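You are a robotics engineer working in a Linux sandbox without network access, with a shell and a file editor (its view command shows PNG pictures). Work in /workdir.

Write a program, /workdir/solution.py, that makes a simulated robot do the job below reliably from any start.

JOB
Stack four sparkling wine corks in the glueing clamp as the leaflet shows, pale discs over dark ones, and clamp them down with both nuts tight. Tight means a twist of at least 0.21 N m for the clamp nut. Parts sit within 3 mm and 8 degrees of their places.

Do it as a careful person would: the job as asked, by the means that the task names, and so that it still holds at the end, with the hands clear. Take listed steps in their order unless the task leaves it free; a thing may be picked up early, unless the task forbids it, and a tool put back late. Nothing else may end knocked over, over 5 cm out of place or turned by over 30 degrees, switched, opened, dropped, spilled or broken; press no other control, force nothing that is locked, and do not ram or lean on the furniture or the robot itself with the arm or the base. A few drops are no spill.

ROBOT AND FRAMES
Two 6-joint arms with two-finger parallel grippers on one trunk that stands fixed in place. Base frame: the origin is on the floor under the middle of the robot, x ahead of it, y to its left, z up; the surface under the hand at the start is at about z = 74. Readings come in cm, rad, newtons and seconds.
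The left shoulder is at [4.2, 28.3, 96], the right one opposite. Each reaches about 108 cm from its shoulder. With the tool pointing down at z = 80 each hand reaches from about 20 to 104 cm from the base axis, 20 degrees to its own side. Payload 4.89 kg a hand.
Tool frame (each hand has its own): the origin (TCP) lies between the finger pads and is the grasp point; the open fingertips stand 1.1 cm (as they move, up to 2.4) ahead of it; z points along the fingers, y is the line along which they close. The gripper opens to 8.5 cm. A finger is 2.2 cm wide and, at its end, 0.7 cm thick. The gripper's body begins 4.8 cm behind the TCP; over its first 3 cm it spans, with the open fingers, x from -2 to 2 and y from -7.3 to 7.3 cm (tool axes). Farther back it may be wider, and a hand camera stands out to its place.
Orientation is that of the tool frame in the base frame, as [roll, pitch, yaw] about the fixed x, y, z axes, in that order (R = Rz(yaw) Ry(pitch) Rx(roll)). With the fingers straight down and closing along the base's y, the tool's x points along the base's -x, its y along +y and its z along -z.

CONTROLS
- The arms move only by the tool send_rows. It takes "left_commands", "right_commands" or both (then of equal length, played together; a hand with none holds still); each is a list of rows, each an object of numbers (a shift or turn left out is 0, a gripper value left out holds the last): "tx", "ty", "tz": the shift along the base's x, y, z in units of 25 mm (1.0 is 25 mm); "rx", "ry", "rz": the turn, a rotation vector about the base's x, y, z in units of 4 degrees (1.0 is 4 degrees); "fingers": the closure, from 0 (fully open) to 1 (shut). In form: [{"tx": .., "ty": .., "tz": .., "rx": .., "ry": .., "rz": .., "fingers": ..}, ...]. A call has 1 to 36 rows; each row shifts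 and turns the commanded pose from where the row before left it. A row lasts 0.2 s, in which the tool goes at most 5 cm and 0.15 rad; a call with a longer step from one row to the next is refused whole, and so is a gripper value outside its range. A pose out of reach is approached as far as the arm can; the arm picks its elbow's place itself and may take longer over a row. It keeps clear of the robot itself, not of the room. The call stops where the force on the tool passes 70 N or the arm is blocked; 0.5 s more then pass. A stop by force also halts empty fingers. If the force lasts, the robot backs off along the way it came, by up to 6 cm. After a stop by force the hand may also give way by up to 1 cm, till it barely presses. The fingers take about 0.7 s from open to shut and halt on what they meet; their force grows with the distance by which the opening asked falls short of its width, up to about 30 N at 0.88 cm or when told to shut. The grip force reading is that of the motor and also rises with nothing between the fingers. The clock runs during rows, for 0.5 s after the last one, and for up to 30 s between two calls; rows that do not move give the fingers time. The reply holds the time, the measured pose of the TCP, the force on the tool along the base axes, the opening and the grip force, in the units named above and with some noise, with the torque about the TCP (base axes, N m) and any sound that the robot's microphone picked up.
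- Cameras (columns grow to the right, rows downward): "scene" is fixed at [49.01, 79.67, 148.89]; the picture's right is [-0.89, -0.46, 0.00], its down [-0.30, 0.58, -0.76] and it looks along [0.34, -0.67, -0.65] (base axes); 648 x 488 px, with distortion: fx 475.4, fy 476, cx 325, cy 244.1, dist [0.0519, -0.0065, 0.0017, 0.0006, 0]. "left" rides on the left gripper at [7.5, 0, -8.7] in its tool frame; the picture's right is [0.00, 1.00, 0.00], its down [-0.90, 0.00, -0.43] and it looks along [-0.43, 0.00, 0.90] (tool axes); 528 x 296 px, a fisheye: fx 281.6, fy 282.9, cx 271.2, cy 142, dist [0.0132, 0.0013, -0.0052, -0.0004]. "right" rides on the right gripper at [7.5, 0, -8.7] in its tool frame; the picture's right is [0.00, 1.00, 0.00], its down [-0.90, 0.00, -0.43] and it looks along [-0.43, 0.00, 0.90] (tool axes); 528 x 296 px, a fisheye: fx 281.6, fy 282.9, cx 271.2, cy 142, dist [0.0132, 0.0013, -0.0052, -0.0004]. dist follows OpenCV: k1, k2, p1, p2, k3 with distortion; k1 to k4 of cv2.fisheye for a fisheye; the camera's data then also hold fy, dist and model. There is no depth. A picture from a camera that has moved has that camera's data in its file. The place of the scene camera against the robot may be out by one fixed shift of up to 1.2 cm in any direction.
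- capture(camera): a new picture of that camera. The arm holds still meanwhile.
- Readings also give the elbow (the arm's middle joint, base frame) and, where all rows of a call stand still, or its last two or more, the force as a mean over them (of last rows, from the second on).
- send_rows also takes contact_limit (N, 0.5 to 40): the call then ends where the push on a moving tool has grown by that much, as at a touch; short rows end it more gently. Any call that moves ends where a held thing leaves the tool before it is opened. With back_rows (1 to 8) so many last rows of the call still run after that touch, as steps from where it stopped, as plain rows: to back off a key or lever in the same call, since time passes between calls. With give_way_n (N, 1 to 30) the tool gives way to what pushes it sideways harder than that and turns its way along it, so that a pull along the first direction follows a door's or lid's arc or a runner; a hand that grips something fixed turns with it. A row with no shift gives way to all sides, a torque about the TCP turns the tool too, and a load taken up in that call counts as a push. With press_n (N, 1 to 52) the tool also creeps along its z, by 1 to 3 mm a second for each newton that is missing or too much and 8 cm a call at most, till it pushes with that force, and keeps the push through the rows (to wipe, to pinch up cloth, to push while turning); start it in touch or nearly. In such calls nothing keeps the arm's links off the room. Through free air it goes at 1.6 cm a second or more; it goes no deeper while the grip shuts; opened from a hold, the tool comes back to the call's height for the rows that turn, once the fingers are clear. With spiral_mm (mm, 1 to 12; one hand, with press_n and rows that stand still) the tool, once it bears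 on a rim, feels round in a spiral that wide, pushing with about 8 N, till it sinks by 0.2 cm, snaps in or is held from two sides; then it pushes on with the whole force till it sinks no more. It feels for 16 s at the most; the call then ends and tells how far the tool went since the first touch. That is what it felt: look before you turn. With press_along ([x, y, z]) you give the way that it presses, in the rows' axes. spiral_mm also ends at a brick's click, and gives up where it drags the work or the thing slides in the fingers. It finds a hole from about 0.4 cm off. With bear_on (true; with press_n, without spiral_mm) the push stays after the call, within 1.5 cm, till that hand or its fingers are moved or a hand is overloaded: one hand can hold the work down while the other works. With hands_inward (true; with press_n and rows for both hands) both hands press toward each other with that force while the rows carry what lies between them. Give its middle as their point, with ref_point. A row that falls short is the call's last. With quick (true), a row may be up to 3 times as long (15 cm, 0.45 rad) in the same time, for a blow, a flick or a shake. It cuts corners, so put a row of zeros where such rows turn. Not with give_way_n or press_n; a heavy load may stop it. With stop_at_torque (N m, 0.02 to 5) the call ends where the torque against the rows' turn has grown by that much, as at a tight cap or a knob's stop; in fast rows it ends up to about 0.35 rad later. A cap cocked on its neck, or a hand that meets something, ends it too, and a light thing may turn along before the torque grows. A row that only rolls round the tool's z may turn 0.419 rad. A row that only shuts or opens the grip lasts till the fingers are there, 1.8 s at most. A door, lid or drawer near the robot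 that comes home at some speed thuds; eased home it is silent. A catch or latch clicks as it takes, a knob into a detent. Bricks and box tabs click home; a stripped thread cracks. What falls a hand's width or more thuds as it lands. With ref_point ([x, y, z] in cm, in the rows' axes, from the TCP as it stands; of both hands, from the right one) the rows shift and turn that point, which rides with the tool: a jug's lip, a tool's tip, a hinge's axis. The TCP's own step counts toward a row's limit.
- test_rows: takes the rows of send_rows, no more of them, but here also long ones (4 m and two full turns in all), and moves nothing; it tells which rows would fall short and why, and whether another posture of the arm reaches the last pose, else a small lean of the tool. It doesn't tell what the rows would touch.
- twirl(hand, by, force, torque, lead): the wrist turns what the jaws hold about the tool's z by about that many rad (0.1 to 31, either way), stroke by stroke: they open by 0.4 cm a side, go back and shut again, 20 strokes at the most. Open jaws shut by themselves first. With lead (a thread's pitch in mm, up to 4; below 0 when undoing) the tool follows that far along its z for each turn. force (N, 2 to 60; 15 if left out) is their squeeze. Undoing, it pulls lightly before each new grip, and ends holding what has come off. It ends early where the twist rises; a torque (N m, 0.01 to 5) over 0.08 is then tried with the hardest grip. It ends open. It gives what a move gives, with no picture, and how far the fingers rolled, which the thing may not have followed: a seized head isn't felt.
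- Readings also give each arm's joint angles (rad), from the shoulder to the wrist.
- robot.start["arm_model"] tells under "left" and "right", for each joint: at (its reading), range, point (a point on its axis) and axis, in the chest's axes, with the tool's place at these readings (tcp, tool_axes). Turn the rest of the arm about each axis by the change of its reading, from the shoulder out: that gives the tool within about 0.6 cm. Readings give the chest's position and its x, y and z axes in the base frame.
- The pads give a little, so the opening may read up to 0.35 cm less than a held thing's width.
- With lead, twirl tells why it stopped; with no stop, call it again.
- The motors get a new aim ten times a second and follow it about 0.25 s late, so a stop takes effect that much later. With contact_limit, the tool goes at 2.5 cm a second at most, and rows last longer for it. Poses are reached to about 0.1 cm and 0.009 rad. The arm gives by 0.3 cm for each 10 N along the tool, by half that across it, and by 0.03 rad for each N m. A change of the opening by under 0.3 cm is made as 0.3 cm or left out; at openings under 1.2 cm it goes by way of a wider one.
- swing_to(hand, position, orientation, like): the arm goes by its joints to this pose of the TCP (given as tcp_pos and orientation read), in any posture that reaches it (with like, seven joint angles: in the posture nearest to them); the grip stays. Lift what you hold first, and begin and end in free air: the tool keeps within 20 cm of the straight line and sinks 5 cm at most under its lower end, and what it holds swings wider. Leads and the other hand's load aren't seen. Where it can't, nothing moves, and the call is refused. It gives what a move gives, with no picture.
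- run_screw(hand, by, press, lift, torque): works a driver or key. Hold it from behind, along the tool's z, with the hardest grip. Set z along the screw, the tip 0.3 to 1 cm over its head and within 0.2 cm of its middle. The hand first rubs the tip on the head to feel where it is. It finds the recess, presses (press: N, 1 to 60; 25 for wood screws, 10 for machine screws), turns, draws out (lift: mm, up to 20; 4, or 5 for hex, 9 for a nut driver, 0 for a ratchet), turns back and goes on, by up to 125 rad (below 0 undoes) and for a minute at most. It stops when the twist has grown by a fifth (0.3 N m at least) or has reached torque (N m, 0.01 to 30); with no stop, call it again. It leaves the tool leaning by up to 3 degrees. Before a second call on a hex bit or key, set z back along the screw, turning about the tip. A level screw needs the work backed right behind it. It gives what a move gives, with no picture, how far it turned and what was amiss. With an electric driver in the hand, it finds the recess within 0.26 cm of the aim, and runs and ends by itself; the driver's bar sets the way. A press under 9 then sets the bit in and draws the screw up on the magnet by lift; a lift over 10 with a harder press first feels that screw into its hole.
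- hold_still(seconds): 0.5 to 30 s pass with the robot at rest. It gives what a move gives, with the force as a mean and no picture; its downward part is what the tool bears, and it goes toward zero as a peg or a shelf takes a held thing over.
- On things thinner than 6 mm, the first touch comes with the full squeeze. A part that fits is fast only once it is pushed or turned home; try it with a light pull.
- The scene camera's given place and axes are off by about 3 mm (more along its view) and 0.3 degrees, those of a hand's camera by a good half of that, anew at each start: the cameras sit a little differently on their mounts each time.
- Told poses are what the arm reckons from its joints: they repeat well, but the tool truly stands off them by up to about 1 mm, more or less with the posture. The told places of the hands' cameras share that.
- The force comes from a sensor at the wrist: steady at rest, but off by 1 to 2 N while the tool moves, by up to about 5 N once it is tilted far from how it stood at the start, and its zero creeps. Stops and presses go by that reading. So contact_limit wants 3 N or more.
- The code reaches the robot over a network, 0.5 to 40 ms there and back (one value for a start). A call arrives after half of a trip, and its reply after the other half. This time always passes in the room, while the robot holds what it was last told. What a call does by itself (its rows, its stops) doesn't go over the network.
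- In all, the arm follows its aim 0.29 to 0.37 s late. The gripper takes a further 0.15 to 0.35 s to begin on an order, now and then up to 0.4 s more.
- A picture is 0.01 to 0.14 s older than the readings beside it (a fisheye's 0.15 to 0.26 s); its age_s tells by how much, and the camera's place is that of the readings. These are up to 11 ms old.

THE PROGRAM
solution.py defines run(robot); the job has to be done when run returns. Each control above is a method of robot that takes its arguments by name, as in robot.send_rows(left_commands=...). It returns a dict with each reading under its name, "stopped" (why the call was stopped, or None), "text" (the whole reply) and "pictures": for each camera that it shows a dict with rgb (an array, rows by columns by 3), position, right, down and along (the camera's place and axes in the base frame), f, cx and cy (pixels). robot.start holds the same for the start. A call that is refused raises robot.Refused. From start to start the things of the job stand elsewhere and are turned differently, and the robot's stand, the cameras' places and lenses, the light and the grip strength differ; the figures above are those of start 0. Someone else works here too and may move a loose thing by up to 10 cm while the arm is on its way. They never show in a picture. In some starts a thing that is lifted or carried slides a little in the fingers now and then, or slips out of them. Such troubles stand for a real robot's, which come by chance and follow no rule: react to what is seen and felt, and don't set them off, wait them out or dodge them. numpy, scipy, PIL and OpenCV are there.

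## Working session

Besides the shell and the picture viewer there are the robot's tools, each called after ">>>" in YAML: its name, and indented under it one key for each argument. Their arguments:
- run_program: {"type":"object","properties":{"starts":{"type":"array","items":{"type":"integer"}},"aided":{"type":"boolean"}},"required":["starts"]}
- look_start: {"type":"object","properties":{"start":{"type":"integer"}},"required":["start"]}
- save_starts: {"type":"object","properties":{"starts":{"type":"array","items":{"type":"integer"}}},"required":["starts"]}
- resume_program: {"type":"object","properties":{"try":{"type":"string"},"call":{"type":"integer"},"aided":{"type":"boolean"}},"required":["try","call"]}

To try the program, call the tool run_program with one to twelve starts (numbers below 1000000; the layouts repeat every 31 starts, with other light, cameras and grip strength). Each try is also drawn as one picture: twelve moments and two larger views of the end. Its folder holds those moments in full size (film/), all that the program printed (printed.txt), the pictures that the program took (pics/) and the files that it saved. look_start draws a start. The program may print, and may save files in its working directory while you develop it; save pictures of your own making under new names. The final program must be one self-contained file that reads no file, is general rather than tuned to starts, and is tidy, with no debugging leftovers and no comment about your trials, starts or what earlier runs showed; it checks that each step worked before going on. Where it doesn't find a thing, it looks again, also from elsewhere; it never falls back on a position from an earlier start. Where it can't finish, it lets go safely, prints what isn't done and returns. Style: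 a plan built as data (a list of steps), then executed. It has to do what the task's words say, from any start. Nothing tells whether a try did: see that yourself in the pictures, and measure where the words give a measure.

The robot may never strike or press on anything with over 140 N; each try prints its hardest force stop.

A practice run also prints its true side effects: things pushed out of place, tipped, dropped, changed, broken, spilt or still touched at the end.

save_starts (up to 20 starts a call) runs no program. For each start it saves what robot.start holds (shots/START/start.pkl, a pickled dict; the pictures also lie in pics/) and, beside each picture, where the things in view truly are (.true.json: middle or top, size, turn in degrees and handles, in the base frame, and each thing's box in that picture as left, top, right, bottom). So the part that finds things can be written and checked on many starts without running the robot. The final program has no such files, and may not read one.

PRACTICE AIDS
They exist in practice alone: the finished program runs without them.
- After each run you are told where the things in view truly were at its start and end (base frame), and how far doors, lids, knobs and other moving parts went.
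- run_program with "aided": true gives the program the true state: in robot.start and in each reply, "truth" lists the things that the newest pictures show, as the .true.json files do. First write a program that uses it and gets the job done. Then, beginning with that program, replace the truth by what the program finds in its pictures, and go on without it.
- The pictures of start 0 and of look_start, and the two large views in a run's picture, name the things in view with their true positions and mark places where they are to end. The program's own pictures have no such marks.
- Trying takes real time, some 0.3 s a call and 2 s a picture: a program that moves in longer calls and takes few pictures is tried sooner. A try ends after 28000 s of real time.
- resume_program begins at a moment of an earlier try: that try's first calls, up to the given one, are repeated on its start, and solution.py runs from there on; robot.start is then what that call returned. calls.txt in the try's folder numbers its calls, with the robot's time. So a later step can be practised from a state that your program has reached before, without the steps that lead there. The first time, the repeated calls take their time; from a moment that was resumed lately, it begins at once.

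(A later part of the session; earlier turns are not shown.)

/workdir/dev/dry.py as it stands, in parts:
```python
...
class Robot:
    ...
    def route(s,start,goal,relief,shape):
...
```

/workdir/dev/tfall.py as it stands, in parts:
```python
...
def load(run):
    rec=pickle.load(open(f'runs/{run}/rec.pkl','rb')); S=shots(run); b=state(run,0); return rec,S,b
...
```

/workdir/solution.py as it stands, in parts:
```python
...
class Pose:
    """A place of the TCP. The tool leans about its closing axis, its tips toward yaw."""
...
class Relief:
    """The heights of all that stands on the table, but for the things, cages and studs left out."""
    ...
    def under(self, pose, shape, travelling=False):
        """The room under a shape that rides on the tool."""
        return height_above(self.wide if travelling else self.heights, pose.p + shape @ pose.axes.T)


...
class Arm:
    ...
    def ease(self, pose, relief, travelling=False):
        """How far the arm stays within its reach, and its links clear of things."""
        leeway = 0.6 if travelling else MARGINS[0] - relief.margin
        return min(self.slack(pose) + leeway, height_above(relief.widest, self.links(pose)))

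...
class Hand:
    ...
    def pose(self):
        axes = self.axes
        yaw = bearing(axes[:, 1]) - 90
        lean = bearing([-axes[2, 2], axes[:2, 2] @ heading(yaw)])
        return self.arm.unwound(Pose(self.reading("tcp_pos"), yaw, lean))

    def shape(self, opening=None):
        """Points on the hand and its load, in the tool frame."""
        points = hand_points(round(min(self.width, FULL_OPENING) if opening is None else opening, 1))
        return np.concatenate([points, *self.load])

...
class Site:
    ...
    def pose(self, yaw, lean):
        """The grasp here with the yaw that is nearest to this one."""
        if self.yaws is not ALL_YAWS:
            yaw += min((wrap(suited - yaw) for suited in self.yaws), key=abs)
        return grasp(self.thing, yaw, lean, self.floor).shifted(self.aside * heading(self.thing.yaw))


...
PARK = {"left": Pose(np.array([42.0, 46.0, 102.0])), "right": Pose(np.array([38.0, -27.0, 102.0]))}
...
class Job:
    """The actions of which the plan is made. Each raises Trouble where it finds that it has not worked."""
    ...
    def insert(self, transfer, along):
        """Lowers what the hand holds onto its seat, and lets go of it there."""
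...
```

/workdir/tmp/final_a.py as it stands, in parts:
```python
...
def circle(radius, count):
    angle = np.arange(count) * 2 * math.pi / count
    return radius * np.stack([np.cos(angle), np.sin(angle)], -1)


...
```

View /workdir/runs/035_start115/film.png

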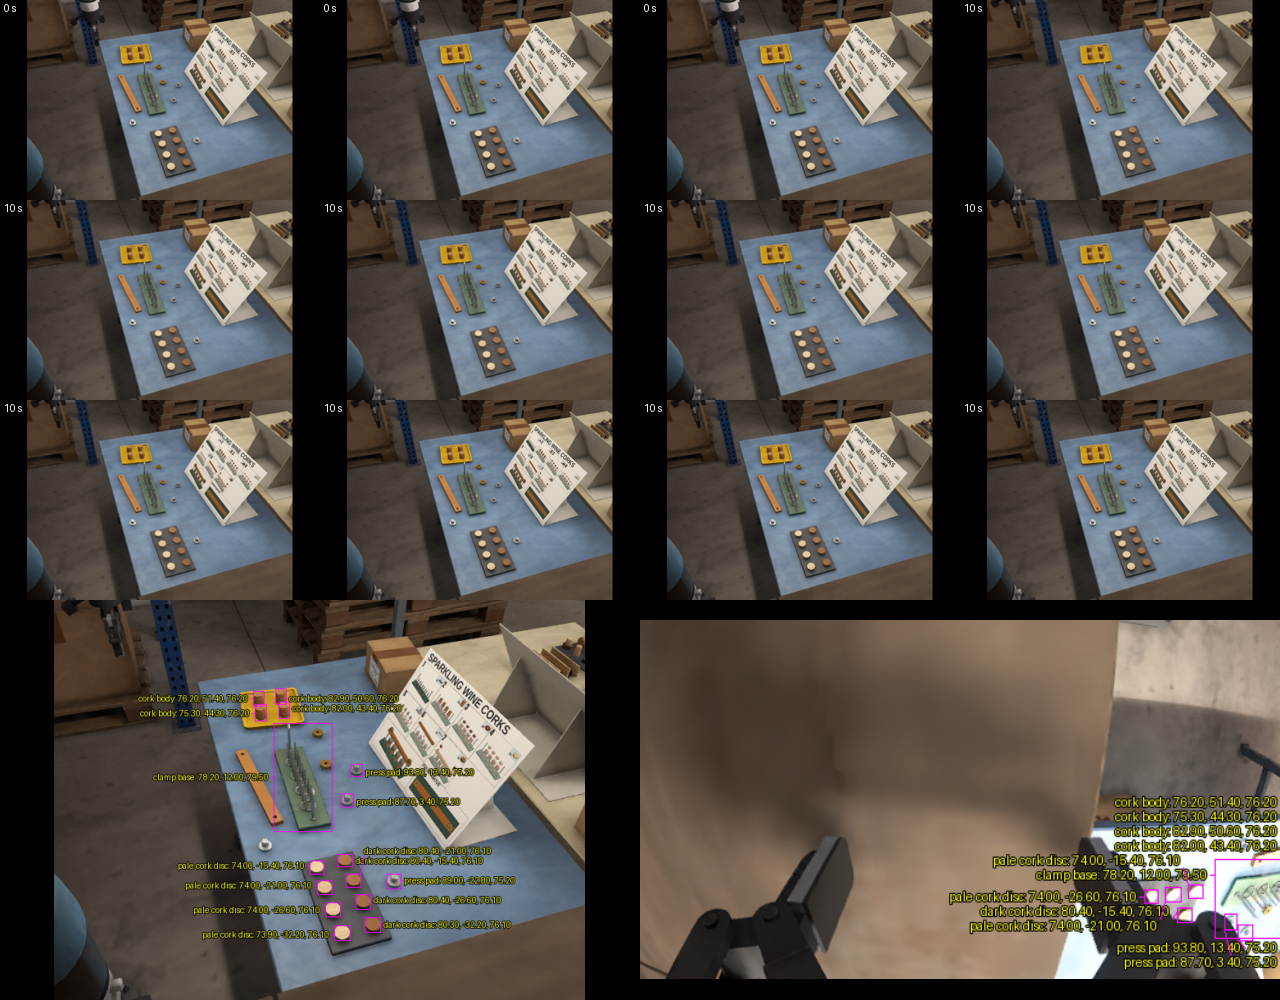

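```bash
cd /workdir && python3 - <<'P'
import pickle,glob,numpy as np
np.set_printoptions(precision=2,suppress=True,linewidth=200)
for d in sorted(glob.glob('shots/*'),key=lambda d:int(d.split('/')[1])):
    s=pickle.load(open(d+'/start.pkl','rb'))
    print(d[6:],'L',np.array(s['left_tcp_pos']),np.array(s['left_orientation']),'R',np.array(s['right_tcp_pos']),np.array(s['right_orientation']),np.array(s['right_joint angles']), np.array(s['pictures']['scene']['position']))
P
```

```text
0 L [ 51.4   22.39 106.92] [3.14 0.   3.14] R [ 65.76 -26.72 105.65] [ 3.14  0.   -3.14] [0.03 0.28 0.   1.47 1.75 1.57 0.03] [ 49.01  79.67 148.89]
1 L [ 55.93  19.81 101.22] [ 3.14  0.   -3.14] R [ 55.35 -21.86 101.56] [-3.14  0.    3.14] [0.13 0.1  0.   1.79 1.9  1.57 0.13] [ 47.79  65.91 146.61]
2 L [ 62.5   23.4  107.43] [-3.14  0.    3.14] R [ 57.52 -32.08 108.84] [-3.14  0.   -3.14] [-0.07  0.04  0.    1.66  1.71  1.57 -0.07] [ 60.11 -50.15 169.18]
3 L [ 56.26  22.98 105.29] [-3.14  0.    3.14] R [ 58.44 -32.09 106.44] [-3.14  0.    3.14] [-0.07  0.08  0.    1.69  1.77  1.57 -0.07] [ 52.93  75.96 145.39]
4 L [ 54.15  14.46 107.83] [-3.14  0.   -3.14] R [ 63.88 -30.15 110.86] [3.14 0.01 3.14] [-0.03  0.2   0.    1.44  1.64  1.57 -0.02] [ 51.11  61.45 163.72]
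5 L [ 62.45  22.1  108.26] [3.14 0.   3.14] R [ 50.04 -25.24 108.13] [-3.14  0.    3.14] [ 0.07 -0.08  0.    1.81  1.73  1.57  0.07] [ 44.03 111.24 159.83]
6 L [ 52.94  18.35 109.12] [-3.14  0.    3.14] R [ 56.31 -30.29 111.19] [-3.14  0.   -3.14] [-0.03  0.02  0.    1.63  1.65  1.57 -0.04] [ 59.88 -67.04 159.16]
7 L [ 53.46  16.9  104.64] [ 3.14  0.   -3.14] R [ 55.33 -29.27 103.36] [ 3.14 -0.   -3.14] [-0.01  0.04  0.    1.82  1.85  1.57 -0.01] [ 55.33  64.9  161.11]
8 L [ 53.37  17.06 107.82] [-3.14  0.    3.14] R [ 51.43 -22.16 103.69] [3.14 0.   3.14] [0.14 0.   0.   1.84 1.84 1.57 0.14] [ 44.69  75.47 151.61]
9 L [ 52.89  18.57 102.11] [-3.14  0.    3.14] R [ 67.09 -27.28 100.03] [-3.14  0.    3.14] [0.02 0.34 0.   1.54 1.88 1.57 0.02] [ 37.46 102.37 162.85]
10 L [70.43 25.41 99.34] [ 3.14 -0.    3.14] R [ 60.54 -41.5  104.75] [-3.14  0.   -3.14] [-0.24  0.11  0.    1.7   1.81  1.57 -0.24] [ 21.69 -47.53 159.08]
11 L [ 53.07  17.95 101.04] [ 3.14 -0.   -3.14] R [ 68.95 -26.36 104.55] [ 3.14 -0.   -3.14] [0.04 0.36 0.   1.39 1.75 1.57 0.04] [ 53.94  79.61 137.2 ]
12 L [ 63.3   12.74 102.26] [ 3.14  0.   -3.14] R [ 53.83 -29.87  98.89] [ 3.14 -0.    3.14] [-0.03  0.04  0.    1.94  1.97  1.57 -0.03] [ 50.   -72.38 154.43]
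13 L [ 53.41  17.04 104.29] [-3.14  0.    3.14] R [ 64.8  -33.61 103.84] [-3.14  0.    3.14] [-0.09  0.23  0.    1.58  1.81  1.57 -0.09] [ 55.32  75.54 147.56]
14 L [ 53.46  16.92 105.62] [-3.14  0.   -3.14] R [ 55.82 -29.75 107.03] [-3.14  0.    3.14] [-0.02  0.02  0.    1.73  1.76  1.57 -0.02] [ 45.38  77.66 158.29]
15 L [ 60.64  23.54 107.05] [3.14 0.   3.14] R [ 62.2  -22.32 110.43] [3.14 0.   3.14] [0.11 0.21 0.   1.44 1.65 1.57 0.11] [ 44.49 -69.77 141.35]
16 L [ 66.83  17.73 102.48] [ 3.14  0.   -3.14] R [ 53.08 -31.27  99.54] [-3.14  0.    3.14] [-0.06  0.    0.    1.96  1.96  1.57 -0.06] [ 65.3   81.31 142.66]
17 L [ 58.48  24.93 107.  ] [-3.14  0.   -3.14] R [ 51.68 -29.74 108.59] [3.14 0.   3.14] [-0.02 -0.08  0.    1.79  1.71  1.57 -0.02] [ 50.58 -58.66 150.55]
18 L [ 54.14  14.57 101.79] [3.14 0.   3.14] R [ 60.71 -43.27 106.33] [-3.14  0.    3.14] [-0.27  0.11  0.    1.66  1.77  1.57 -0.27] [ 50.94  70.8  163.37]
19 L [ 52.06  20.85 108.02] [3.14 0.   3.14] R [ 63.47 -29.99  99.67] [3.14 0.   3.14] [-0.02  0.25  0.    1.67  1.92  1.57 -0.02] [ 49.86  54.33 166.25]
20 L [ 58.95  21.7  106.17] [ 3.14  0.   -3.14] R [ 65.03 -30.52 105.29] [ 3.14  0.   -3.14] [-0.03  0.24  0.    1.53  1.77  1.57 -0.03] [ 61.97  67.9  164.59]
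21 L [53.16 17.89 98.58] [-3.14  0.   -3.14] R [ 58.2  -30.61  98.38] [3.14 0.   3.14] [-0.04  0.13  0.    1.84  1.98  1.57 -0.04] [ 37.11  68.79 197.53]
22 L [ 59.03  26.09 101.01] [-3.14  0.   -3.14] R [ 62.06 -18.82 101.57] [-3.14  0.   -3.14] [0.17 0.28 0.   1.58 1.86 1.57 0.17] [ 13.18  93.77 159.3 ]
23 L [69.13 24.07 99.71] [-3.14  0.   -3.14] R [ 51.22 -33.32 107.31] [-3.14  0.   -3.14] [-0.11 -0.11  0.    1.85  1.75  1.57 -0.11] [ 41.41 -47.3  166.41]
24 L [ 54.51  12.97 102.99] [3.14 0.   3.14] R [ 61.64 -35.03 103.95] [3.14 0.   3.14] [-0.12  0.15  0.    1.67  1.82  1.57 -0.12] [ 55.06  55.84 170.57]
25 L [64.73 13.31 98.59] [-3.14  0.   -3.14] R [ 52.9  -34.65  99.97] [ 3.14  0.   -3.14] [-0.13 -0.02  0.    1.97  1.94  1.57 -0.13] [ 70.94  85.5  139.94]
26 L [ 51.54  22.03 110.03] [-3.14  0.   -3.14] R [ 53.75 -29.61 111.42] [3.14 0.   3.14] [-0.02 -0.04  0.    1.68  1.64  1.57 -0.02] [ 52.57  81.59 148.62]
27 L [ 68.14  23.92 104.63] [ 3.14 -0.   -3.14] R [ 58.58 -33.47 106.75] [-3.14  0.    3.14] [-0.09  0.07  0.    1.69  1.76  1.57 -0.09] [ 16.67  93.7  159.81]
28 L [ 62.43  22.52 100.98] [ 3.14  0.   -3.14] R [ 62.38 -28.95 106.29] [ 3.14  0.   -3.14] [-0.01  0.18  0.    1.57  1.76  1.57 -0.01] [ 48.5   23.28 185.42]
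29 L [ 59.08  20.55 101.66] [-3.14  0.   -3.14] R [ 57.04 -23.05 105.45] [-3.14  0.    3.14] [0.11 0.11 0.   1.68 1.79 1.57 0.11] [ 63.38  77.2  145.09]
30 L [ 64.98  20.51 102.36] [-3.14  0.    3.14] R [ 50.24 -33.29 104.79] [-3.14 -0.   -3.14] [-0.11 -0.12  0.    1.93  1.81  1.57 -0.11] [ 53.56 -62.74 165.49]
115 L [57.07 29.16 99.49] [3.14 0.   3.14] R [ 39.95 -60.59 109.51] [ 3.14 -0.   -3.14] [-0.85 -0.3   0.    1.95  1.64  1.57 -0.85] [ 51.64 -84.18 166.2 ]
```

View /workdir/runs/035_start115/pics/000_right.png

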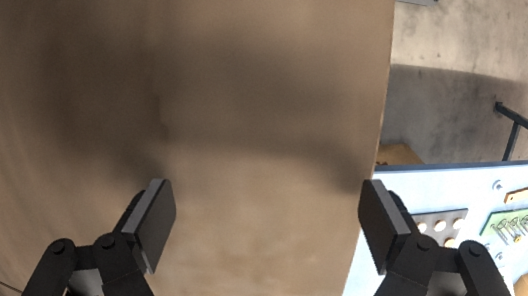

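>>> save_starts:
  starts: [1000,1001,1002,1003,1004,1005,1006,1007,1008,1009,1010,1011,1012,1013,1014,1015,1016,1017,1018,1019]

```text
shots/1000: start.pkl, pics/000_scene.true.json, pics/000_right.true.json, pics/000_left.true.json
shots/1001: start.pkl, pics/000_scene.true.json, pics/000_right.true.json, pics/000_left.true.json
shots/1002: start.pkl, pics/000_scene.true.json, pics/000_right.true.json, pics/000_left.true.json
shots/1003: start.pkl, pics/000_scene.true.json, pics/000_right.true.json, pics/000_left.true.json
shots/1004: start.pkl, pics/000_scene.true.json, pics/000_right.true.json, pics/000_left.true.json
shots/1005: start.pkl, pics/000_scene.true.json, pics/000_right.true.json, pics/000_left.true.json
shots/1006: start.pkl, pics/000_scene.true.json, pics/000_right.true.json, pics/000_left.true.json
shots/1007: start.pkl, pics/000_scene.true.json, pics/000_right.true.json, pics/000_left.true.json
shots/1008: start.pkl, pics/000_scene.true.json, pics/000_right.true.json, pics/000_left.true.json
shots/1009: start.pkl, pics/000_scene.true.json, pics/000_right.true.json, pics/000_left.true.json
shots/1010: start.pkl, pics/000_scene.true.json, pics/000_right.true.json, pics/000_left.true.json
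shots/1011: start.pkl, pics/000_scene.true.json, pics/000_right.true.json, pics/000_left.true.json
shots/1012: start.pkl, pics/000_scene.true.json, pics/000_right.true.json, pics/000_left.true.json
shots/1013: start.pkl, pics/000_scene.true.json, pics/000_right.true.json, pics/000_left.true.json
shots/1014: start.pkl, pics/000_scene.true.json, pics/000_right.true.json, pics/000_left.true.json
shots/1015: start.pkl, pics/000_scene.true.json, pics/000_right.true.json, pics/000_left.true.json
shots/1016: start.pkl, pics/000_scene.true.json, pics/000_right.true.json, pics/000_left.true.json
shots/1017: start.pkl, pics/000_scene.true.json, pics/000_right.true.json, pics/000_left.true.json
shots/1018: start.pkl, pics/000_scene.true.json, pics/000_right.true.json, pics/000_left.true.json
shots/1019: start.pkl, pics/000_scene.true.json, pics/000_right.true.json, pics/000_left.true.json
```

>>> save_starts:
  starts: [1020,1021,1022,1023,1024,1025,1026,1027,1028,1029,1030,1031,1032,1033,1034,1035,1036,1037,1038,1039]

```text
shots/1020: start.pkl, pics/000_scene.true.json, pics/000_right.true.json, pics/000_left.true.json
shots/1021: start.pkl, pics/000_scene.true.json, pics/000_right.true.json, pics/000_left.true.json
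shots/1022: start.pkl, pics/000_scene.true.json, pics/000_right.true.json, pics/000_left.true.json
shots/1023: start.pkl, pics/000_scene.true.json, pics/000_right.true.json, pics/000_left.true.json
shots/1024: start.pkl, pics/000_scene.true.json, pics/000_right.true.json, pics/000_left.true.json
shots/1025: start.pkl, pics/000_scene.true.json, pics/000_right.true.json, pics/000_left.true.json
shots/1026: start.pkl, pics/000_scene.true.json, pics/000_right.true.json, pics/000_left.true.json
shots/1027: start.pkl, pics/000_scene.true.json, pics/000_right.true.json, pics/000_left.true.json
shots/1028: start.pkl, pics/000_scene.true.json, pics/000_right.true.json, pics/000_left.true.json
shots/1029: start.pkl, pics/000_scene.true.json, pics/000_right.true.json, pics/000_left.true.json
shots/1030: start.pkl, pics/000_scene.true.json, pics/000_right.true.json, pics/000_left.true.json
shots/1031: start.pkl, pics/000_scene.true.json, pics/000_right.true.json, pics/000_left.true.json
shots/1032: start.pkl, pics/000_scene.true.json, pics/000_right.true.json, pics/000_left.true.json
shots/1033: start.pkl, pics/000_scene.true.json, pics/000_right.true.json, pics/000_left.true.json
shots/1034: start.pkl, pics/000_scene.true.json, pics/000_right.true.json, pics/000_left.true.json
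shots/1035: start.pkl, pics/000_scene.true.json, pics/000_right.true.json, pics/000_left.true.json
shots/1036: start.pkl, pics/000_scene.true.json, pics/000_right.true.json, pics/000_left.true.json
shots/1037: start.pkl, pics/000_scene.true.json, pics/000_right.true.json, pics/000_left.true.json
shots/1038: start.pkl, pics/000_scene.true.json, pics/000_right.true.json, pics/000_left.true.json
shots/1039: start.pkl, pics/000_scene.true.json, pics/000_right.true.json, pics/000_left.true.json
```

>>> save_starts:
  starts: [1040,1041,1042,1043,1044,1045,1046,1047,1048,1049,1050,1051,1052,1053,1054,1055,1056,1057,1058,1059]

```text
shots/1040: start.pkl, pics/000_scene.true.json, pics/000_right.true.json, pics/000_left.true.json
shots/1041: start.pkl, pics/000_scene.true.json, pics/000_right.true.json, pics/000_left.true.json
shots/1042: start.pkl, pics/000_scene.true.json, pics/000_right.true.json, pics/000_left.true.json
shots/1043: start.pkl, pics/000_scene.true.json, pics/000_right.true.json, pics/000_left.true.json
shots/1044: start.pkl, pics/000_scene.true.json, pics/000_right.true.json, pics/000_left.true.json
shots/1045: start.pkl, pics/000_scene.true.json, pics/000_right.true.json, pics/000_left.true.json
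shots/1046: start.pkl, pics/000_scene.true.json, pics/000_right.true.json, pics/000_left.true.json
shots/1047: start.pkl, pics/000_scene.true.json, pics/000_right.true.json, pics/000_left.true.json
shots/1048: start.pkl, pics/000_scene.true.json, pics/000_right.true.json, pics/000_left.true.json
shots/1049: start.pkl, pics/000_scene.true.json, pics/000_right.true.json, pics/000_left.true.json
shots/1050: start.pkl, pics/000_scene.true.json, pics/000_right.true.json, pics/000_left.true.json
shots/1051: start.pkl, pics/000_scene.true.json, pics/000_right.true.json, pics/000_left.true.json
shots/1052: start.pkl, pics/000_scene.true.json, pics/000_right.true.json, pics/000_left.true.json
shots/1053: start.pkl, pics/000_scene.true.json, pics/000_right.true.json, pics/000_left.true.json
shots/1054: start.pkl, pics/000_scene.true.json, pics/000_right.true.json, pics/000_left.true.json
shots/1055: start.pkl, pics/000_scene.true.json, pics/000_right.true.json, pics/000_left.true.json
shots/1056: start.pkl, pics/000_scene.true.json, pics/000_right.true.json, pics/000_left.true.json
shots/1057: start.pkl, pics/000_scene.true.json, pics/000_right.true.json, pics/000_left.true.json
shots/1058: start.pkl, pics/000_scene.true.json, pics/000_right.true.json, pics/000_left.true.json
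shots/1059: start.pkl, pics/000_scene.true.json, pics/000_right.true.json, pics/000_left.true.json
```

>>> save_starts:
  starts: [1060,1061,1062,1063,1064,1065,1066,1067,1068,1069,1070,1071,1072,1073,1074,1075,1076,1077,1078,1079]

```text
shots/1060: start.pkl, pics/000_scene.true.json, pics/000_right.true.json, pics/000_left.true.json
shots/1061: start.pkl, pics/000_scene.true.json, pics/000_right.true.json, pics/000_left.true.json
shots/1062: start.pkl, pics/000_scene.true.json, pics/000_right.true.json, pics/000_left.true.json
shots/1063: start.pkl, pics/000_scene.true.json, pics/000_right.true.json, pics/000_left.true.json
shots/1064: start.pkl, pics/000_scene.true.json, pics/000_right.true.json, pics/000_left.true.json
shots/1065: start.pkl, pics/000_scene.true.json, pics/000_right.true.json, pics/000_left.true.json
shots/1066: start.pkl, pics/000_scene.true.json, pics/000_right.true.json, pics/000_left.true.json
shots/1067: start.pkl, pics/000_scene.true.json, pics/000_right.true.json, pics/000_left.true.json
shots/1068: start.pkl, pics/000_scene.true.json, pics/000_right.true.json, pics/000_left.true.json
shots/1069: start.pkl, pics/000_scene.true.json, pics/000_right.true.json, pics/000_left.true.json
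shots/1070: start.pkl, pics/000_scene.true.json, pics/000_right.true.json, pics/000_left.true.json
shots/1071: start.pkl, pics/000_scene.true.json, pics/000_right.true.json, pics/000_left.true.json
shots/1072: start.pkl, pics/000_scene.true.json, pics/000_right.true.json, pics/000_left.true.json
shots/1073: start.pkl, pics/000_scene.true.json, pics/000_right.true.json, pics/000_left.true.json
shots/1074: start.pkl, pics/000_scene.true.json, pics/000_right.true.json, pics/000_left.true.json
shots/1075: start.pkl, pics/000_scene.true.json, pics/000_right.true.json, pics/000_left.true.json
shots/1076: start.pkl, pics/000_scene.true.json, pics/000_right.true.json, pics/000_left.true.json
shots/1077: start.pkl, pics/000_scene.true.json, pics/000_right.true.json, pics/000_left.true.json
shots/1078: start.pkl, pics/000_scene.true.json, pics/000_right.true.json, pics/000_left.true.json
shots/1079: start.pkl, pics/000_scene.true.json, pics/000_right.true.json, pics/000_left.true.json
```

>>> save_starts:
  starts: [1080,1081,1082,1083,1084,1085,1086,1087,1088,1089,1090,1091,1092,1093,1094,1095,1096,1097,1098,1099]

```text
shots/1080: start.pkl, pics/000_scene.true.json, pics/000_right.true.json, pics/000_left.true.json
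shots/1081: start.pkl, pics/000_scene.true.json, pics/000_right.true.json, pics/000_left.true.json
shots/1082: start.pkl, pics/000_scene.true.json, pics/000_right.true.json, pics/000_left.true.json
shots/1083: start.pkl, pics/000_scene.true.json, pics/000_right.true.json, pics/000_left.true.json
shots/1084: start.pkl, pics/000_scene.true.json, pics/000_right.true.json, pics/000_left.true.json
shots/1085: start.pkl, pics/000_scene.true.json, pics/000_right.true.json, pics/000_left.true.json
shots/1086: start.pkl, pics/000_scene.true.json, pics/000_right.true.json, pics/000_left.true.json
shots/1087: start.pkl, pics/000_scene.true.json, pics/000_right.true.json, pics/000_left.true.json
shots/1088: start.pkl, pics/000_scene.true.json, pics/000_right.true.json, pics/000_left.true.json
shots/1089: start.pkl, pics/000_scene.true.json, pics/000_right.true.json, pics/000_left.true.json
shots/1090: start.pkl, pics/000_scene.true.json, pics/000_right.true.json, pics/000_left.true.json
shots/1091: start.pkl, pics/000_scene.true.json, pics/000_right.true.json, pics/000_left.true.json
shots/1092: start.pkl, pics/000_scene.true.json, pics/000_right.true.json, pics/000_left.true.json
shots/1093: start.pkl, pics/000_scene.true.json, pics/000_right.true.json, pics/000_left.true.json
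shots/1094: start.pkl, pics/000_scene.true.json, pics/000_right.true.json, pics/000_left.true.json
shots/1095: start.pkl, pics/000_scene.true.json, pics/000_right.true.json, pics/000_left.true.json
shots/1096: start.pkl, pics/000_scene.true.json, pics/000_right.true.json, pics/000_left.true.json
shots/1097: start.pkl, pics/000_scene.true.json, pics/000_right.true.json, pics/000_left.true.json
shots/1098: start.pkl, pics/000_scene.true.json, pics/000_right.true.json, pics/000_left.true.json
shots/1099: start.pkl, pics/000_scene.true.json, pics/000_right.true.json, pics/000_left.true.json
```

```bash
cd /workdir; cat > tmp/poses.py <<'P'
import pickle,glob,numpy as np,json,cv2
np.set_printoptions(precision=2,suppress=True,linewidth=200)
rows=[]
for d in sorted(glob.glob('shots/*'),key=lambda d:int(d.split('/')[1])):
    s=pickle.load(open(d+'/start.pkl','rb')); n=int(d[6:])
    t=json.load(open(d+'/pics/000_scene.true.json'))
    rows.append((n,np.array(s['left_tcp_pos']),np.array(s['right_tcp_pos']),np.array(s['left_orientation']),np.array(s['right_orientation']),np.array(s['pictures']['scene']['position'])))
L=np.array([r[1] for r in rows]);R=np.array([r[2] for r in rows])
print('L',L.min(0),L.max(0),'R',R.min(0),R.max(0))
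print('ori',np.abs(np.abs(np.array([r[3] for r in rows]))-[3.14,0,3.14]).max(0),np.abs(np.abs(np.array([r[4] for r in rows]))-[3.14,0,3.14]).max(0))
for r in rows:
    if r[2][1]<-38 or r[2][0]<48 or r[1][0]<48 or r[1][1]>32 or r[1][1]<10 or r[2][1]>-15 or r[1][2]<97 or r[2][2]<97: print(r[0],r[0]%31,r[1],r[2],r[5])
im=np.full((600,900,3),255,np.uint8)
for P,c in((L,(200,0,0)),(R,(0,0,200))):
    for p in P: cv2.circle(im,(int(450-p[1]*5),int(590-p[0]*5)),3,c,-1)
cv2.imwrite('tmp/poses.png',im)
P
python3 tmp/poses.py; df -h . | tail -1
```

```text
L [51.4   8.53 98.42] [ 70.91  31.09 113.25] R [ 39.95 -60.59  98.32] [ 71.67 -17.29 113.2 ]
ori [0. 0. 0.] [0.   0.01 0.  ]
10 10 [70.43 25.41 99.34] [ 60.54 -41.5  104.75] [ 21.69 -47.53 159.08]
18 18 [ 54.14  14.57 101.79] [ 60.71 -43.27 106.33] [ 50.94  70.8  163.37]
115 22 [57.07 29.16 99.49] [ 39.95 -60.59 109.51] [ 51.64 -84.18 166.2 ]
1001 9 [ 67.    19.16 100.87] [ 65.06 -40.75  99.71] [ 31.66 104.62 155.62]
1004 12 [ 53.93  15.12 101.66] [ 55.92 -38.69 108.67] [ 57.91 -73.06 156.21]
1011 19 [ 66.64  16.44 102.4 ] [ 65.37 -41.04 108.04] [ 28.97  77.39 119.88]
1018 26 [ 53.36  17.23 112.14] [ 66.99 -38.06 108.37] [ 45.62  81.94 144.68]
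1019 27 [ 58.65  13.44 103.94] [ 59.97 -38.6  102.27] [ 73.17 -64.89 156.61]
1022 30 [61.08 17.73 99.87] [ 61.79 -45.25 101.78] [ 38.31  23.45 225.8 ]
1026 3 [64.23 21.59 98.49] [ 61.24 -38.91 108.39] [  5.22  88.75 155.49]
1035 12 [ 53.19  17.39 108.2 ] [ 55.41 -41.91 105.78] [ 56.75 -60.64 167.81]
1036 13 [ 53.76  15.96 113.13] [ 66.85 -40.83 110.16] [ -2.87 115.84 185.85]
1047 24 [ 55.68  20.66 102.71] [ 66.92 -44.96 102.54] [ 54.83  81.81 144.41]
1053 30 [ 55.32   8.73 105.75] [ 58.07 -34.9  101.84] [ 20.05  79.52 146.93]
1066 12 [ 55.41   8.53 105.56] [ 63.26 -33.72  98.87] [ 69.39 -66.08 165.11]
1067 13 [ 54.81  11.76 113.16] [ 66.54 -38.4  104.69] [ 35.07  68.68 137.93]
1072 18 [ 53.98  14.98 104.49] [ 63.46 -48.19 105.81] [ 48.23  13.61 186.11]
1079 25 [ 54.09  14.64 101.46] [ 63.93 -43.77 105.35] [ 48.35  74.53 150.19]
1081 27 [ 55.24   9.47 105.03] [ 52.34 -33.63 106.5 ] [ 55.94 -68.07 150.52]
1084 30 [ 66.14  20.7  104.83] [ 63.7  -44.5  103.69] [  8.69  71.58 197.97]
1087 2 [ 53.99  14.89 104.97] [ 53.12 -39.08 105.18] [ 54.47  83.75 141.11]
1089 4 [ 59.78  21.61 108.86] [ 66.46 -40.82 104.09] [ 19.78 100.12 155.64]
1097 12 [ 53.38  17.14 101.85] [ 59.97 -38.82 101.54] [ 58.56 -68.9  160.82]
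/dev/vda        252G   13G   69G  16% /
```

```bash
cd /workdir && sed -n 1,60p dev/dry.py; cat dev/mont.py | head -20; cat > tmp/first.py <<'P'
import pickle,glob,sys,numpy as np
sys.path.insert(0,'/workdir')
import solution as S
np.set_printoptions(precision=2,suppress=True,linewidth=200)
class Rb: pass
bad=0
for d in sorted(glob.glob('shots/*'),key=lambda d:int(d.split('/')[1])):
    r=Rb(); r.start=pickle.load(open(d+'/start.pkl','rb')); j=S.Job(r); rel=S.Relief(j.bench)
    L,R=j.hands
    for h,g in((R,S.PARK['right']),(L,S.Pose(np.array([70,46,97.])))):
        try:
            c=h.arm.route(h.pose,g,rel,h.shape())
            if h is R and h.pose.p[1]<-38: print(d,h.pose.p,[x.p for x in c], round(h.arm.ease(h.pose,rel,True),1), round(rel.under(h.pose,h.shape(),True),1))
        except S.Trouble as e: print(d,h.side,h.pose.p,'FAIL'); bad+=1
print(bad)
P
python3 tmp/first.py
```

```text
"""kinematic dry run of the whole PLAN on the benches of earlier runs (no pictures, perfect arms)"""
import sys; sys.path.insert(0,'/workdir/dev')
from data import *
import solution as so, os
from multiprocessing import Pool
so.note=lambda *a:print("   ",*a) if a[0]=="bar tow" else None
class Robot:
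    class Refused(Exception): pass
    def __init__(s,n):
        s.start=pickle.load(open(f'/workdir/shots/{n}/start.pkl','rb')); s.r={k:v for k,v in s.start.items() if k.startswith(('left_','right_'))}; s.rows=0
    def send_rows(s,**k):
        for h in('left','right'):
            for row in k.get(h+'_commands',[]):
                s.rows+=1
                d=np.array([row.get(a,0) for a in('tx','ty','tz')])*2.5; w=np.array([row.get(a,0) for a in('rx','ry','rz')])*4
                assert np.linalg.norm(d)<=5 and np.linalg.norm(w)<=8.59,(d,w)
                s.r[h+'_tcp_pos']=np.array(s.r[h+'_tcp_pos'])+d
                s.r[h+'_orientation']=(Rotation.from_rotvec(w,degrees=True)*Rotation.from_euler('xyz',s.r[h+'_orientation'])).as_euler('xyz')
                if 'fingers' in row: s.r[h+'_grip_width']=8.5*(1-row['fingers'])
        return dict(s.r,stopped=None)
    def twirl(s,**k): return dict(s.r,stopped='torque asked for')
def one(run):
    n=int(run.split('start')[1])%31; R=Robot(n); St=pickle.load(open(f'/workdir/runs/{run}/states.pkl','rb')); k=sorted(St)[1]
    real=state(run,k); stats=dict(routes=0,tight=[],first=True); out=[]
    def bsurvey(s,views):
        if stats['first']: s.__dict__.update(real.__dict__); stats['first']=False
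    def hold(s,thing): R.r[s.side+'_grip_width']=s.readings[s.side+'_grip_width']=grip_width(thing,s.pose.yaw); s.carry(thing)
    so.Bench.survey=bsurvey; so.Hand.look=lambda s,past=():None; so.Hand.hold=hold
    so.Job.slab_seen=lambda s,h,slab,*a:slab; so.Job.part_below=staticmethod(lambda h,p:p)
    so.search=lambda v,p,*a:(p,1.); so.adjust=lambda v,t,*a:(t,1.,np.zeros(6))
    so.Job.gap_under_nut=lambda s,a,f=GAP:(f(s,a),0.)[1]
    def touch(s,pose,within,force=3.): s.move(pose.shifted(z=within)); return 0.
    so.Hand.touch=touch
    def route(s,start,goal,relief,shape):
        try: r=ROUTE(s,start,goal,relief,shape)
        except Trouble:
            for e in(start,goal):
                pts=e.p+shape@e.axes.T; k=(pts[:,2]-relief.wide[cells(pts)]).argmin()
                out.append(f'   {e.p} y{e.yaw:.0f} l{e.lean:.0f} slack {s.slack(e):.1f} links {height_above(relief.widest,s.links(e)):.1f} wide {relief.under(e,shape,True):.1f} tight {relief.under(e,shape):.1f} at {pts[k]} tool {shape[k]}')
            pickle.dump((s,start,goal,relief,shape),open(f'/workdir/tmp/route{n}.pkl','wb')); raise
        stats['routes']+=1; c=[s.unwound(start)]+r
        m=min(height_above(relief.heights,p.p+shape@p.axes.T) for a,b in zip(c,c[1:]) for p in a.way_to(b,.5))
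        if m<-.05: out.append(f'  TOUCH {m:.1f} {cur[0]} {start} {goal}')
        return r
    so.Arm.route=route
    job=Job(R); cur=['']; t0=time.time()
    for step in PLAN:
        cur[0]=step.words
        try: step.action(job,*step.arguments)
        except Trouble as e: out.append(f'  TROUBLE {step.words}: {e}'); break
    return '\n'.join([f"{run} L{n} rows {R.rows} routes {stats['routes']} {time.time()-t0:.0f}s"]+out)
ROUTE=so.Arm.route; GAP=so.Job.gap_under_nut
if __name__=='__main__':
    runs={}
    for r in sorted(glob.glob('/workdir/runs/*/states.pkl')):
        r=r.split('/')[-2]
        if r[:3] not in('022','023','026') and len(pickle.load(open(f'/workdir/runs/{r}/states.pkl','rb')))>2: runs[int(r.split('start')[1])%31]=r
    todo=[runs[int(a)] for a in sys.argv[1:]] or [runs[k] for k in sorted(runs)]
    with Pool(2) as P:
        for r in P.imap(one,todo): print(r,flush=True)
import cv2,sys,numpy as np
def mont(ims,cols,out,scale=1.0,labels=None):
    L=[]
    for k,i in enumerate(ims):
        if isinstance(i,str): lab=i.split('/')[-1]; i=cv2.imread(i)
        else: lab=None
        if labels: lab=labels[k]
        i=cv2.resize(i,None,fx=scale,fy=scale,interpolation=cv2.INTER_CUBIC if scale>=1 else cv2.INTER_AREA)
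        if lab: cv2.putText(i,str(lab),(4,16),0,0.5,(0,255,255),1)
        L.append(i)
    h=max(i.shape[0] for i in L); w=max(i.shape[1] for i in L)
    L=[cv2.copyMakeBorder(i,0,h-i.shape[0],0,w-i.shape[1],0) for i in L]
    while len(L)%cols: L.append(np.zeros_like(L[0]))
    cv2.imwrite(out,np.vstack([np.hstack(L[k:k+cols]) for k in range(0,len(L),cols)]))
if __name__=='__main__':
    mont(sys.argv[4:],int(sys.argv[2]),sys.argv[1],float(sys.argv[3]))
shots/10 [ 60.54 -41.5  104.75] [array([ 38.  , -27.  , 104.75]), array([ 38., -27., 102.])] -17.7 17.9
shots/18 [ 60.71 -43.27 106.33] [array([ 38.  , -27.  , 106.33]), array([ 38., -27., 102.])] -16.4 -25.4
shots/115 right [ 39.95 -60.59 109.51] FAIL
shots/1001 [ 65.06 -40.75  99.71] [array([ 38., -27., 102.])] -21.7 12.8
shots/1004 [ 55.92 -38.69 108.67] [array([ 38.  , -27.  , 108.67]), array([ 38., -27., 102.])] -14.5 21.8
shots/1011 [ 65.37 -41.04 108.04] [array([ 38.  , -27.  , 108.04]), array([ 38., -27., 102.])] -15.0 21.2
shots/1018 [ 66.99 -38.06 108.37] [array([ 38.  , -27.  , 108.37]), array([ 38., -27., 102.])] -14.7 21.5
shots/1019 [ 59.97 -38.6  102.27] [array([ 38.  , -27.  , 102.27]), array([ 38., -27., 102.])] -19.6 15.4
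shots/1022 [ 61.79 -45.25 101.78] [array([ 38., -27., 102.])] -20.0 -34.1
shots/1026 [ 61.24 -38.91 108.39] [array([ 38.  , -27.  , 108.39]), array([ 38., -27., 102.])] -14.7 21.5
shots/1035 [ 55.41 -41.91 105.78] [array([ 38.  , -27.  , 105.78]), array([ 38., -27., 102.])] -16.8 -25.9
shots/1036 [ 66.85 -40.83 110.16] [array([ 38.  , -27.  , 110.16]), array([ 38., -27., 102.])] -13.3 23.3
shots/1047 [ 66.92 -44.96 102.54] [array([ 38.  , -27.  , 102.54]), array([ 38., -27., 102.])] -19.4 -33.3
shots/1067 [ 66.54 -38.4  104.69] [array([ 38.  , -27.  , 104.69]), array([ 38., -27., 102.])] -17.7 17.8
shots/1072 [ 63.46 -48.19 105.81] [array([ 38.  , -27.  , 105.81]), array([ 38., -27., 102.])] -16.8 -30.1
shots/1079 [ 63.93 -43.77 105.35] [array([ 38.  , -27.  , 105.35]), array([ 38., -27., 102.])] -17.2 -26.3
shots/1084 [ 63.7  -44.5  103.69] [array([ 38.  , -27.  , 103.69]), array([ 38., -27., 102.])] -18.5 -32.2
shots/1087 [ 53.12 -39.08 105.18] [array([ 38.  , -27.  , 105.18]), array([ 38., -27., 102.])] -17.3 18.3
shots/1089 [ 66.46 -40.82 104.09] [array([ 38.  , -27.  , 104.09]), array([ 38., -27., 102.])] -18.2 17.2
shots/1097 [ 59.97 -38.82 101.54] [array([ 38., -27., 102.])] -20.2 14.7
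1
```

```bash
cd /workdir && python3 - <<'P'
import cv2,numpy as np
ims=[cv2.imread(f'shots/{n}/pics/000_scene.png') for n in (1011,1036,1026,1089)]
ims=[cv2.resize(i,(648,488)) for i in ims]
cv2.imwrite('tmp/m.png',np.vstack([np.hstack(ims[:2]),np.hstack(ims[2:])]))
P
```

```text
(no output)
```

View /workdir/tmp/m.png

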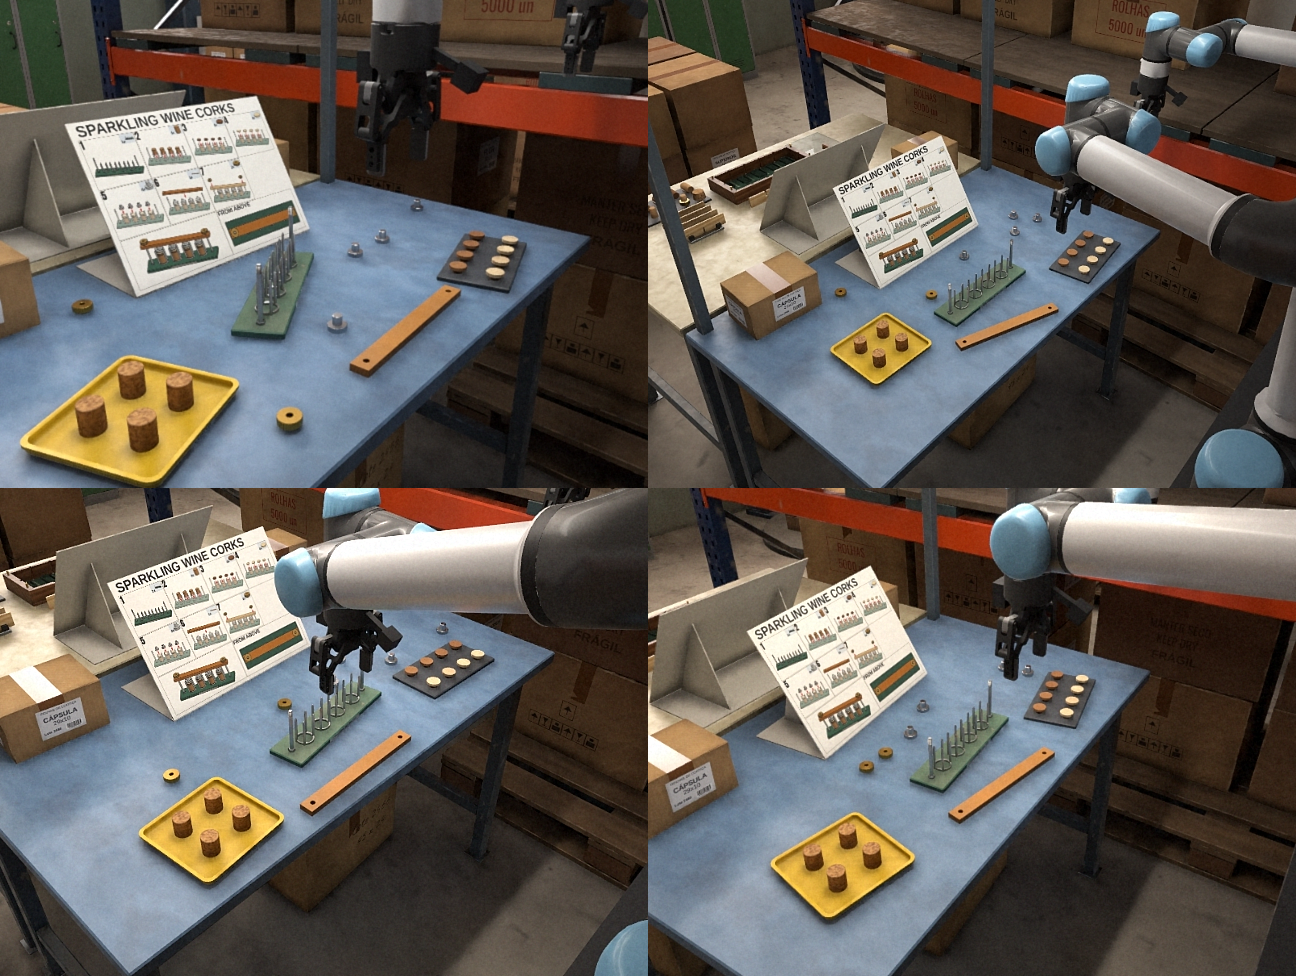

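```bash
cd /workdir && python3 - <<'P'
import json,glob,numpy as np
np.set_printoptions(precision=2,suppress=True,linewidth=200)
calls=[l.split() for l in open('runs/035_start117/calls.txt')]
print(' '.join(f"{c[0]}:{c[1]}{c[3][0]}" for c in calls[380:560]))
for f in sorted(glob.glob('runs/035_start117/pics/*.json'))[-62:-10]:
    j=json.load(open(f)); print(f.split('/')[-1][:-5],np.array(j['position']),np.array(j['along']),end=' | ')
print(list(j))
P
```

```text
381:902.1s 382:902.1c 383:903.4s 384:907.9s 385:909.2s 386:910.5s 387:911.8s 388:915.3s 389:916.5s 390:917.8s 391:919.1s 392:919.2c 393:921.3s 394:977.9t 395:979.2s 396:983.3s 397:983.3c 398:984.6s 399:989.7s 400:991.0s 401:992.3s 402:993.6s 403:996.8s 404:998.1s 405:999.4s 406:1000.7s 407:1000.7c 408:1002.9s 409:1046.3t 410:1047.6s 411:1050.5s 412:1050.5c 413:1051.8s 414:1057.1s 415:1058.4s 416:1059.7s 417:1061.0s 418:1064.3s 419:1065.6s 420:1066.9s 421:1071.0s 422:1075.1s 423:1075.2c 424:1077.1s 425:1077.1c 426:1078.4s 427:1082.4s 428:1083.7s 429:1084.8s 430:1085.7s 431:1086.6s 432:1087.9s 433:1091.8s 434:1094.5s 435:1094.5c 436:1096.7s 437:1096.7c 438:1099.0s 439:1099.0c 440:1100.9s 441:1101.0c 442:1104.7s 443:1108.2s 444:1108.2c 445:1110.3s 446:1110.4c 447:1112.3s 448:1112.3c 449:1116.5s 450:1116.5c 451:1118.4s 452:1118.5c 453:1119.8s 454:1123.8s 455:1125.1s 456:1126.3s 457:1127.2s 458:1128.5s 459:1132.0s 460:1133.4s 461:1134.3s 462:1135.7s 463:1137.4s 464:1137.5c 465:1139.6s 466:1195.6t 467:1196.9s 468:1201.0s 469:1201.0c 470:1202.3s 471:1207.1s 472:1208.4s 473:1209.5s 474:1210.4s 475:1211.3s 476:1212.5s 477:1216.5s 478:1219.2s 479:1219.2c 480:1221.3s 481:1221.3c 482:1223.6s 483:1223.7c 484:1225.6s 485:1225.6c 486:1229.3s 487:1232.8s 488:1232.9c 489:1235.0s 490:1235.0c 491:1236.9s 492:1236.9c 493:1241.3s 494:1241.3c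 495:1243.2s 496:1243.2c 497:1244.5s 498:1249.1s 499:1250.4s 500:1251.3s 501:1252.2s 502:1253.6s 503:1257.1s 504:1258.6s 505:1259.5s 506:1260.9s 507:1262.6s 508:1262.6c 509:1264.7s 510:1319.8t 511:1321.1s 512:1325.2s 513:1325.3c 514:1326.6s 515:1332.0s 516:1333.3s 517:1334.2s 518:1335.1s 519:1336.4s 520:1339.9s 521:1341.3s 522:1342.2s 523:1343.7s 524:1345.4s 525:1345.4c 526:1347.7s 527:1366.0t 528:1367.3s 529:1369.8s 530:1369.8c 531:1371.1s 532:1376.7s 533:1378.0s 534:1379.1s 535:1380.0s 536:1380.9s 537:1382.2s 538:1386.1s 539:1388.8s 540:1388.8c 541:1390.9s 542:1391.0c 543:1393.3s 544:1393.3c 545:1395.2s 546:1395.2c 547:1399.0s 548:1402.5s 549:1402.5c 550:1404.6s 551:1404.6c 552:1406.5s 553:1406.6c 554:1410.9s 555:1410.9c 556:1412.8s 557:1412.9c 558:1414.2s 559:1419.5s 560:1420.8s
342_right [87.24 -5.56 91.95] [ 0.1   0.71 -0.7 ] | 349_left [80.72  7.29 96.2 ] [ 0.56 -0.16 -0.81] | 357_right [ 89.22 -21.63  90.99] [ 0.1   0.57 -0.81] | 362_right [86.71 -9.74 93.48] [ 0.08  0.58 -0.81] | 369_left [80.14  2.23 96.25] [ 0.54 -0.19 -0.82] | 376_left [78.39  9.42 97.5 ] [ 0.43 -0.06 -0.9 ] | 378_left [90.34 16.9  96.39] [-0.08 -0.57 -0.82] | 380_left [60.87 13.71 97.83] [ 0.43  0.05 -0.9 ] | 382_left [70.38 24.24 89.95] [ 0.08 -0.58 -0.81] | 393_left [73.37 20.92 91.28] [ 0.4   0.15 -0.9 ] | 398_left [83.48 17.96 97.62] [ 0.41  0.15 -0.9 ] | 403_left [88.26 35.67 90.01] [ 0.5  -0.29 -0.81] | 409_left [79.15 -0.2  96.34] [ 0.5  -0.29 -0.82] | 414_left [83.05 21.27 97.59] [ 0.43 -0.04 -0.9 ] | 424_left [83.16 21.33 97.66] [ 0.43 -0.04 -0.9 ] | 430_left [83.15 21.31 97.63] [ 0.43 -0.04 -0.9 ] | 440_left [83.18 21.31 97.61] [ 0.42 -0.04 -0.9 ] | 446_left [83.07 21.24 97.64] [ 0.43 -0.04 -0.9 ] | 456_left [83.03 21.29 97.59] [ 0.43 -0.04 -0.9 ] | 462_left [83.08 21.2  97.64] [ 0.43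 -0.04 -0.9 ] | 473_right [73.84  9.88 94.97] [ 0.6  -0.08 -0.79] | 475_right [79.91 -6.96 97.68] [ 0.42  0.12 -0.9 ] | 485_left [ 62.46  45.99 105.69] [ 0.43  0.   -0.9 ] | 487_left [ 76.03  37.08 104.27] [ 0.58 -0.   -0.81] | 489_left [ 73.98  15.   104.33] [ 0.58  0.   -0.81] | 491_left [ 62.36   6.02 105.82] [ 0.43  0.   -0.9 ] | 495_right [ 71.07  -8.08 104.44] [ 0.58  0.   -0.82] | 497_right [ 75.03 -27.04 104.41] [ 0.58 -0.   -0.81] | 499_right [ 62.5  -22.07 105.79] [ 0.43  0.   -0.9 ] | 501_right [73.91  9.86 94.81] [ 0.6  -0.08 -0.79] | 503_right [80.07 -7.   97.75] [ 0.41  0.12 -0.9 ] | 515_right [80.27 -6.94 97.74] [ 0.41  0.12 -0.9 ] | 521_right [80.15 -7.   97.58] [ 0.42  0.12 -0.9 ] | 531_left [ 62.35  46.03 105.67] [ 0.43 -0.   -0.9 ] | 533_left [ 76.05  36.98 104.36] [ 0.58  0.01 -0.82] | 535_left [ 74.02  14.98 104.32] [ 0.58  0.01 -0.82] | 537_left [ 62.34   6.14 105.74] [ 0.43 -0.   -0.9 ] | 540_right [ 71.1   -8.15 104.41] [ 0.58  0.01 -0.81] | 542_right [ 75.05 -27.1  104.38] [ 0.58  0.   -0.81] | 544_right [ 62.49 -22.04 105.8 ] [ 0.43 -0.   -0.9 ] | 546_right [73.93  9.89 94.86] [ 0.6  -0.08 -0.8 ] | 548_right [79.98 -7.06 97.73] [ 0.41  0.12 -0.9 ] | 561_right [80.34 -6.79 97.8 ] [ 0.41  0.12 -0.91] | 567_right [80.12 -6.94 97.68] [ 0.41  0.12 -0.9 ] | 579_right [80.15 -6.93 97.78] [ 0.42  0.12 -0.9 ] | 584_right [80.14 -6.91 97.67] [ 0.41  0.12 -0.9 ] | 594_left [ 62.46  45.98 105.72] [ 0.43  0.   -0.9 ] | 596_left [ 75.99  36.97 104.3 ] [ 0.58  0.   -0.82] | 598_left [ 74.05  15.08 104.3 ] [ 0.58  0.   -0.81] | 601_left [ 62.32   5.95 105.72] [ 0.44  0.01 -0.9 ] | 604_right [ 71.02  -7.98 104.48] [ 0.58 -0.01 -0.82] | 606_right [ 75.15 -27.08 104.34] [ 0.58  0.   -0.81] | ['position', 'right', 'down', 'along', 'f', 'cx', 'cy', 'fy', 'dist', 'model',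 'age_s']
```

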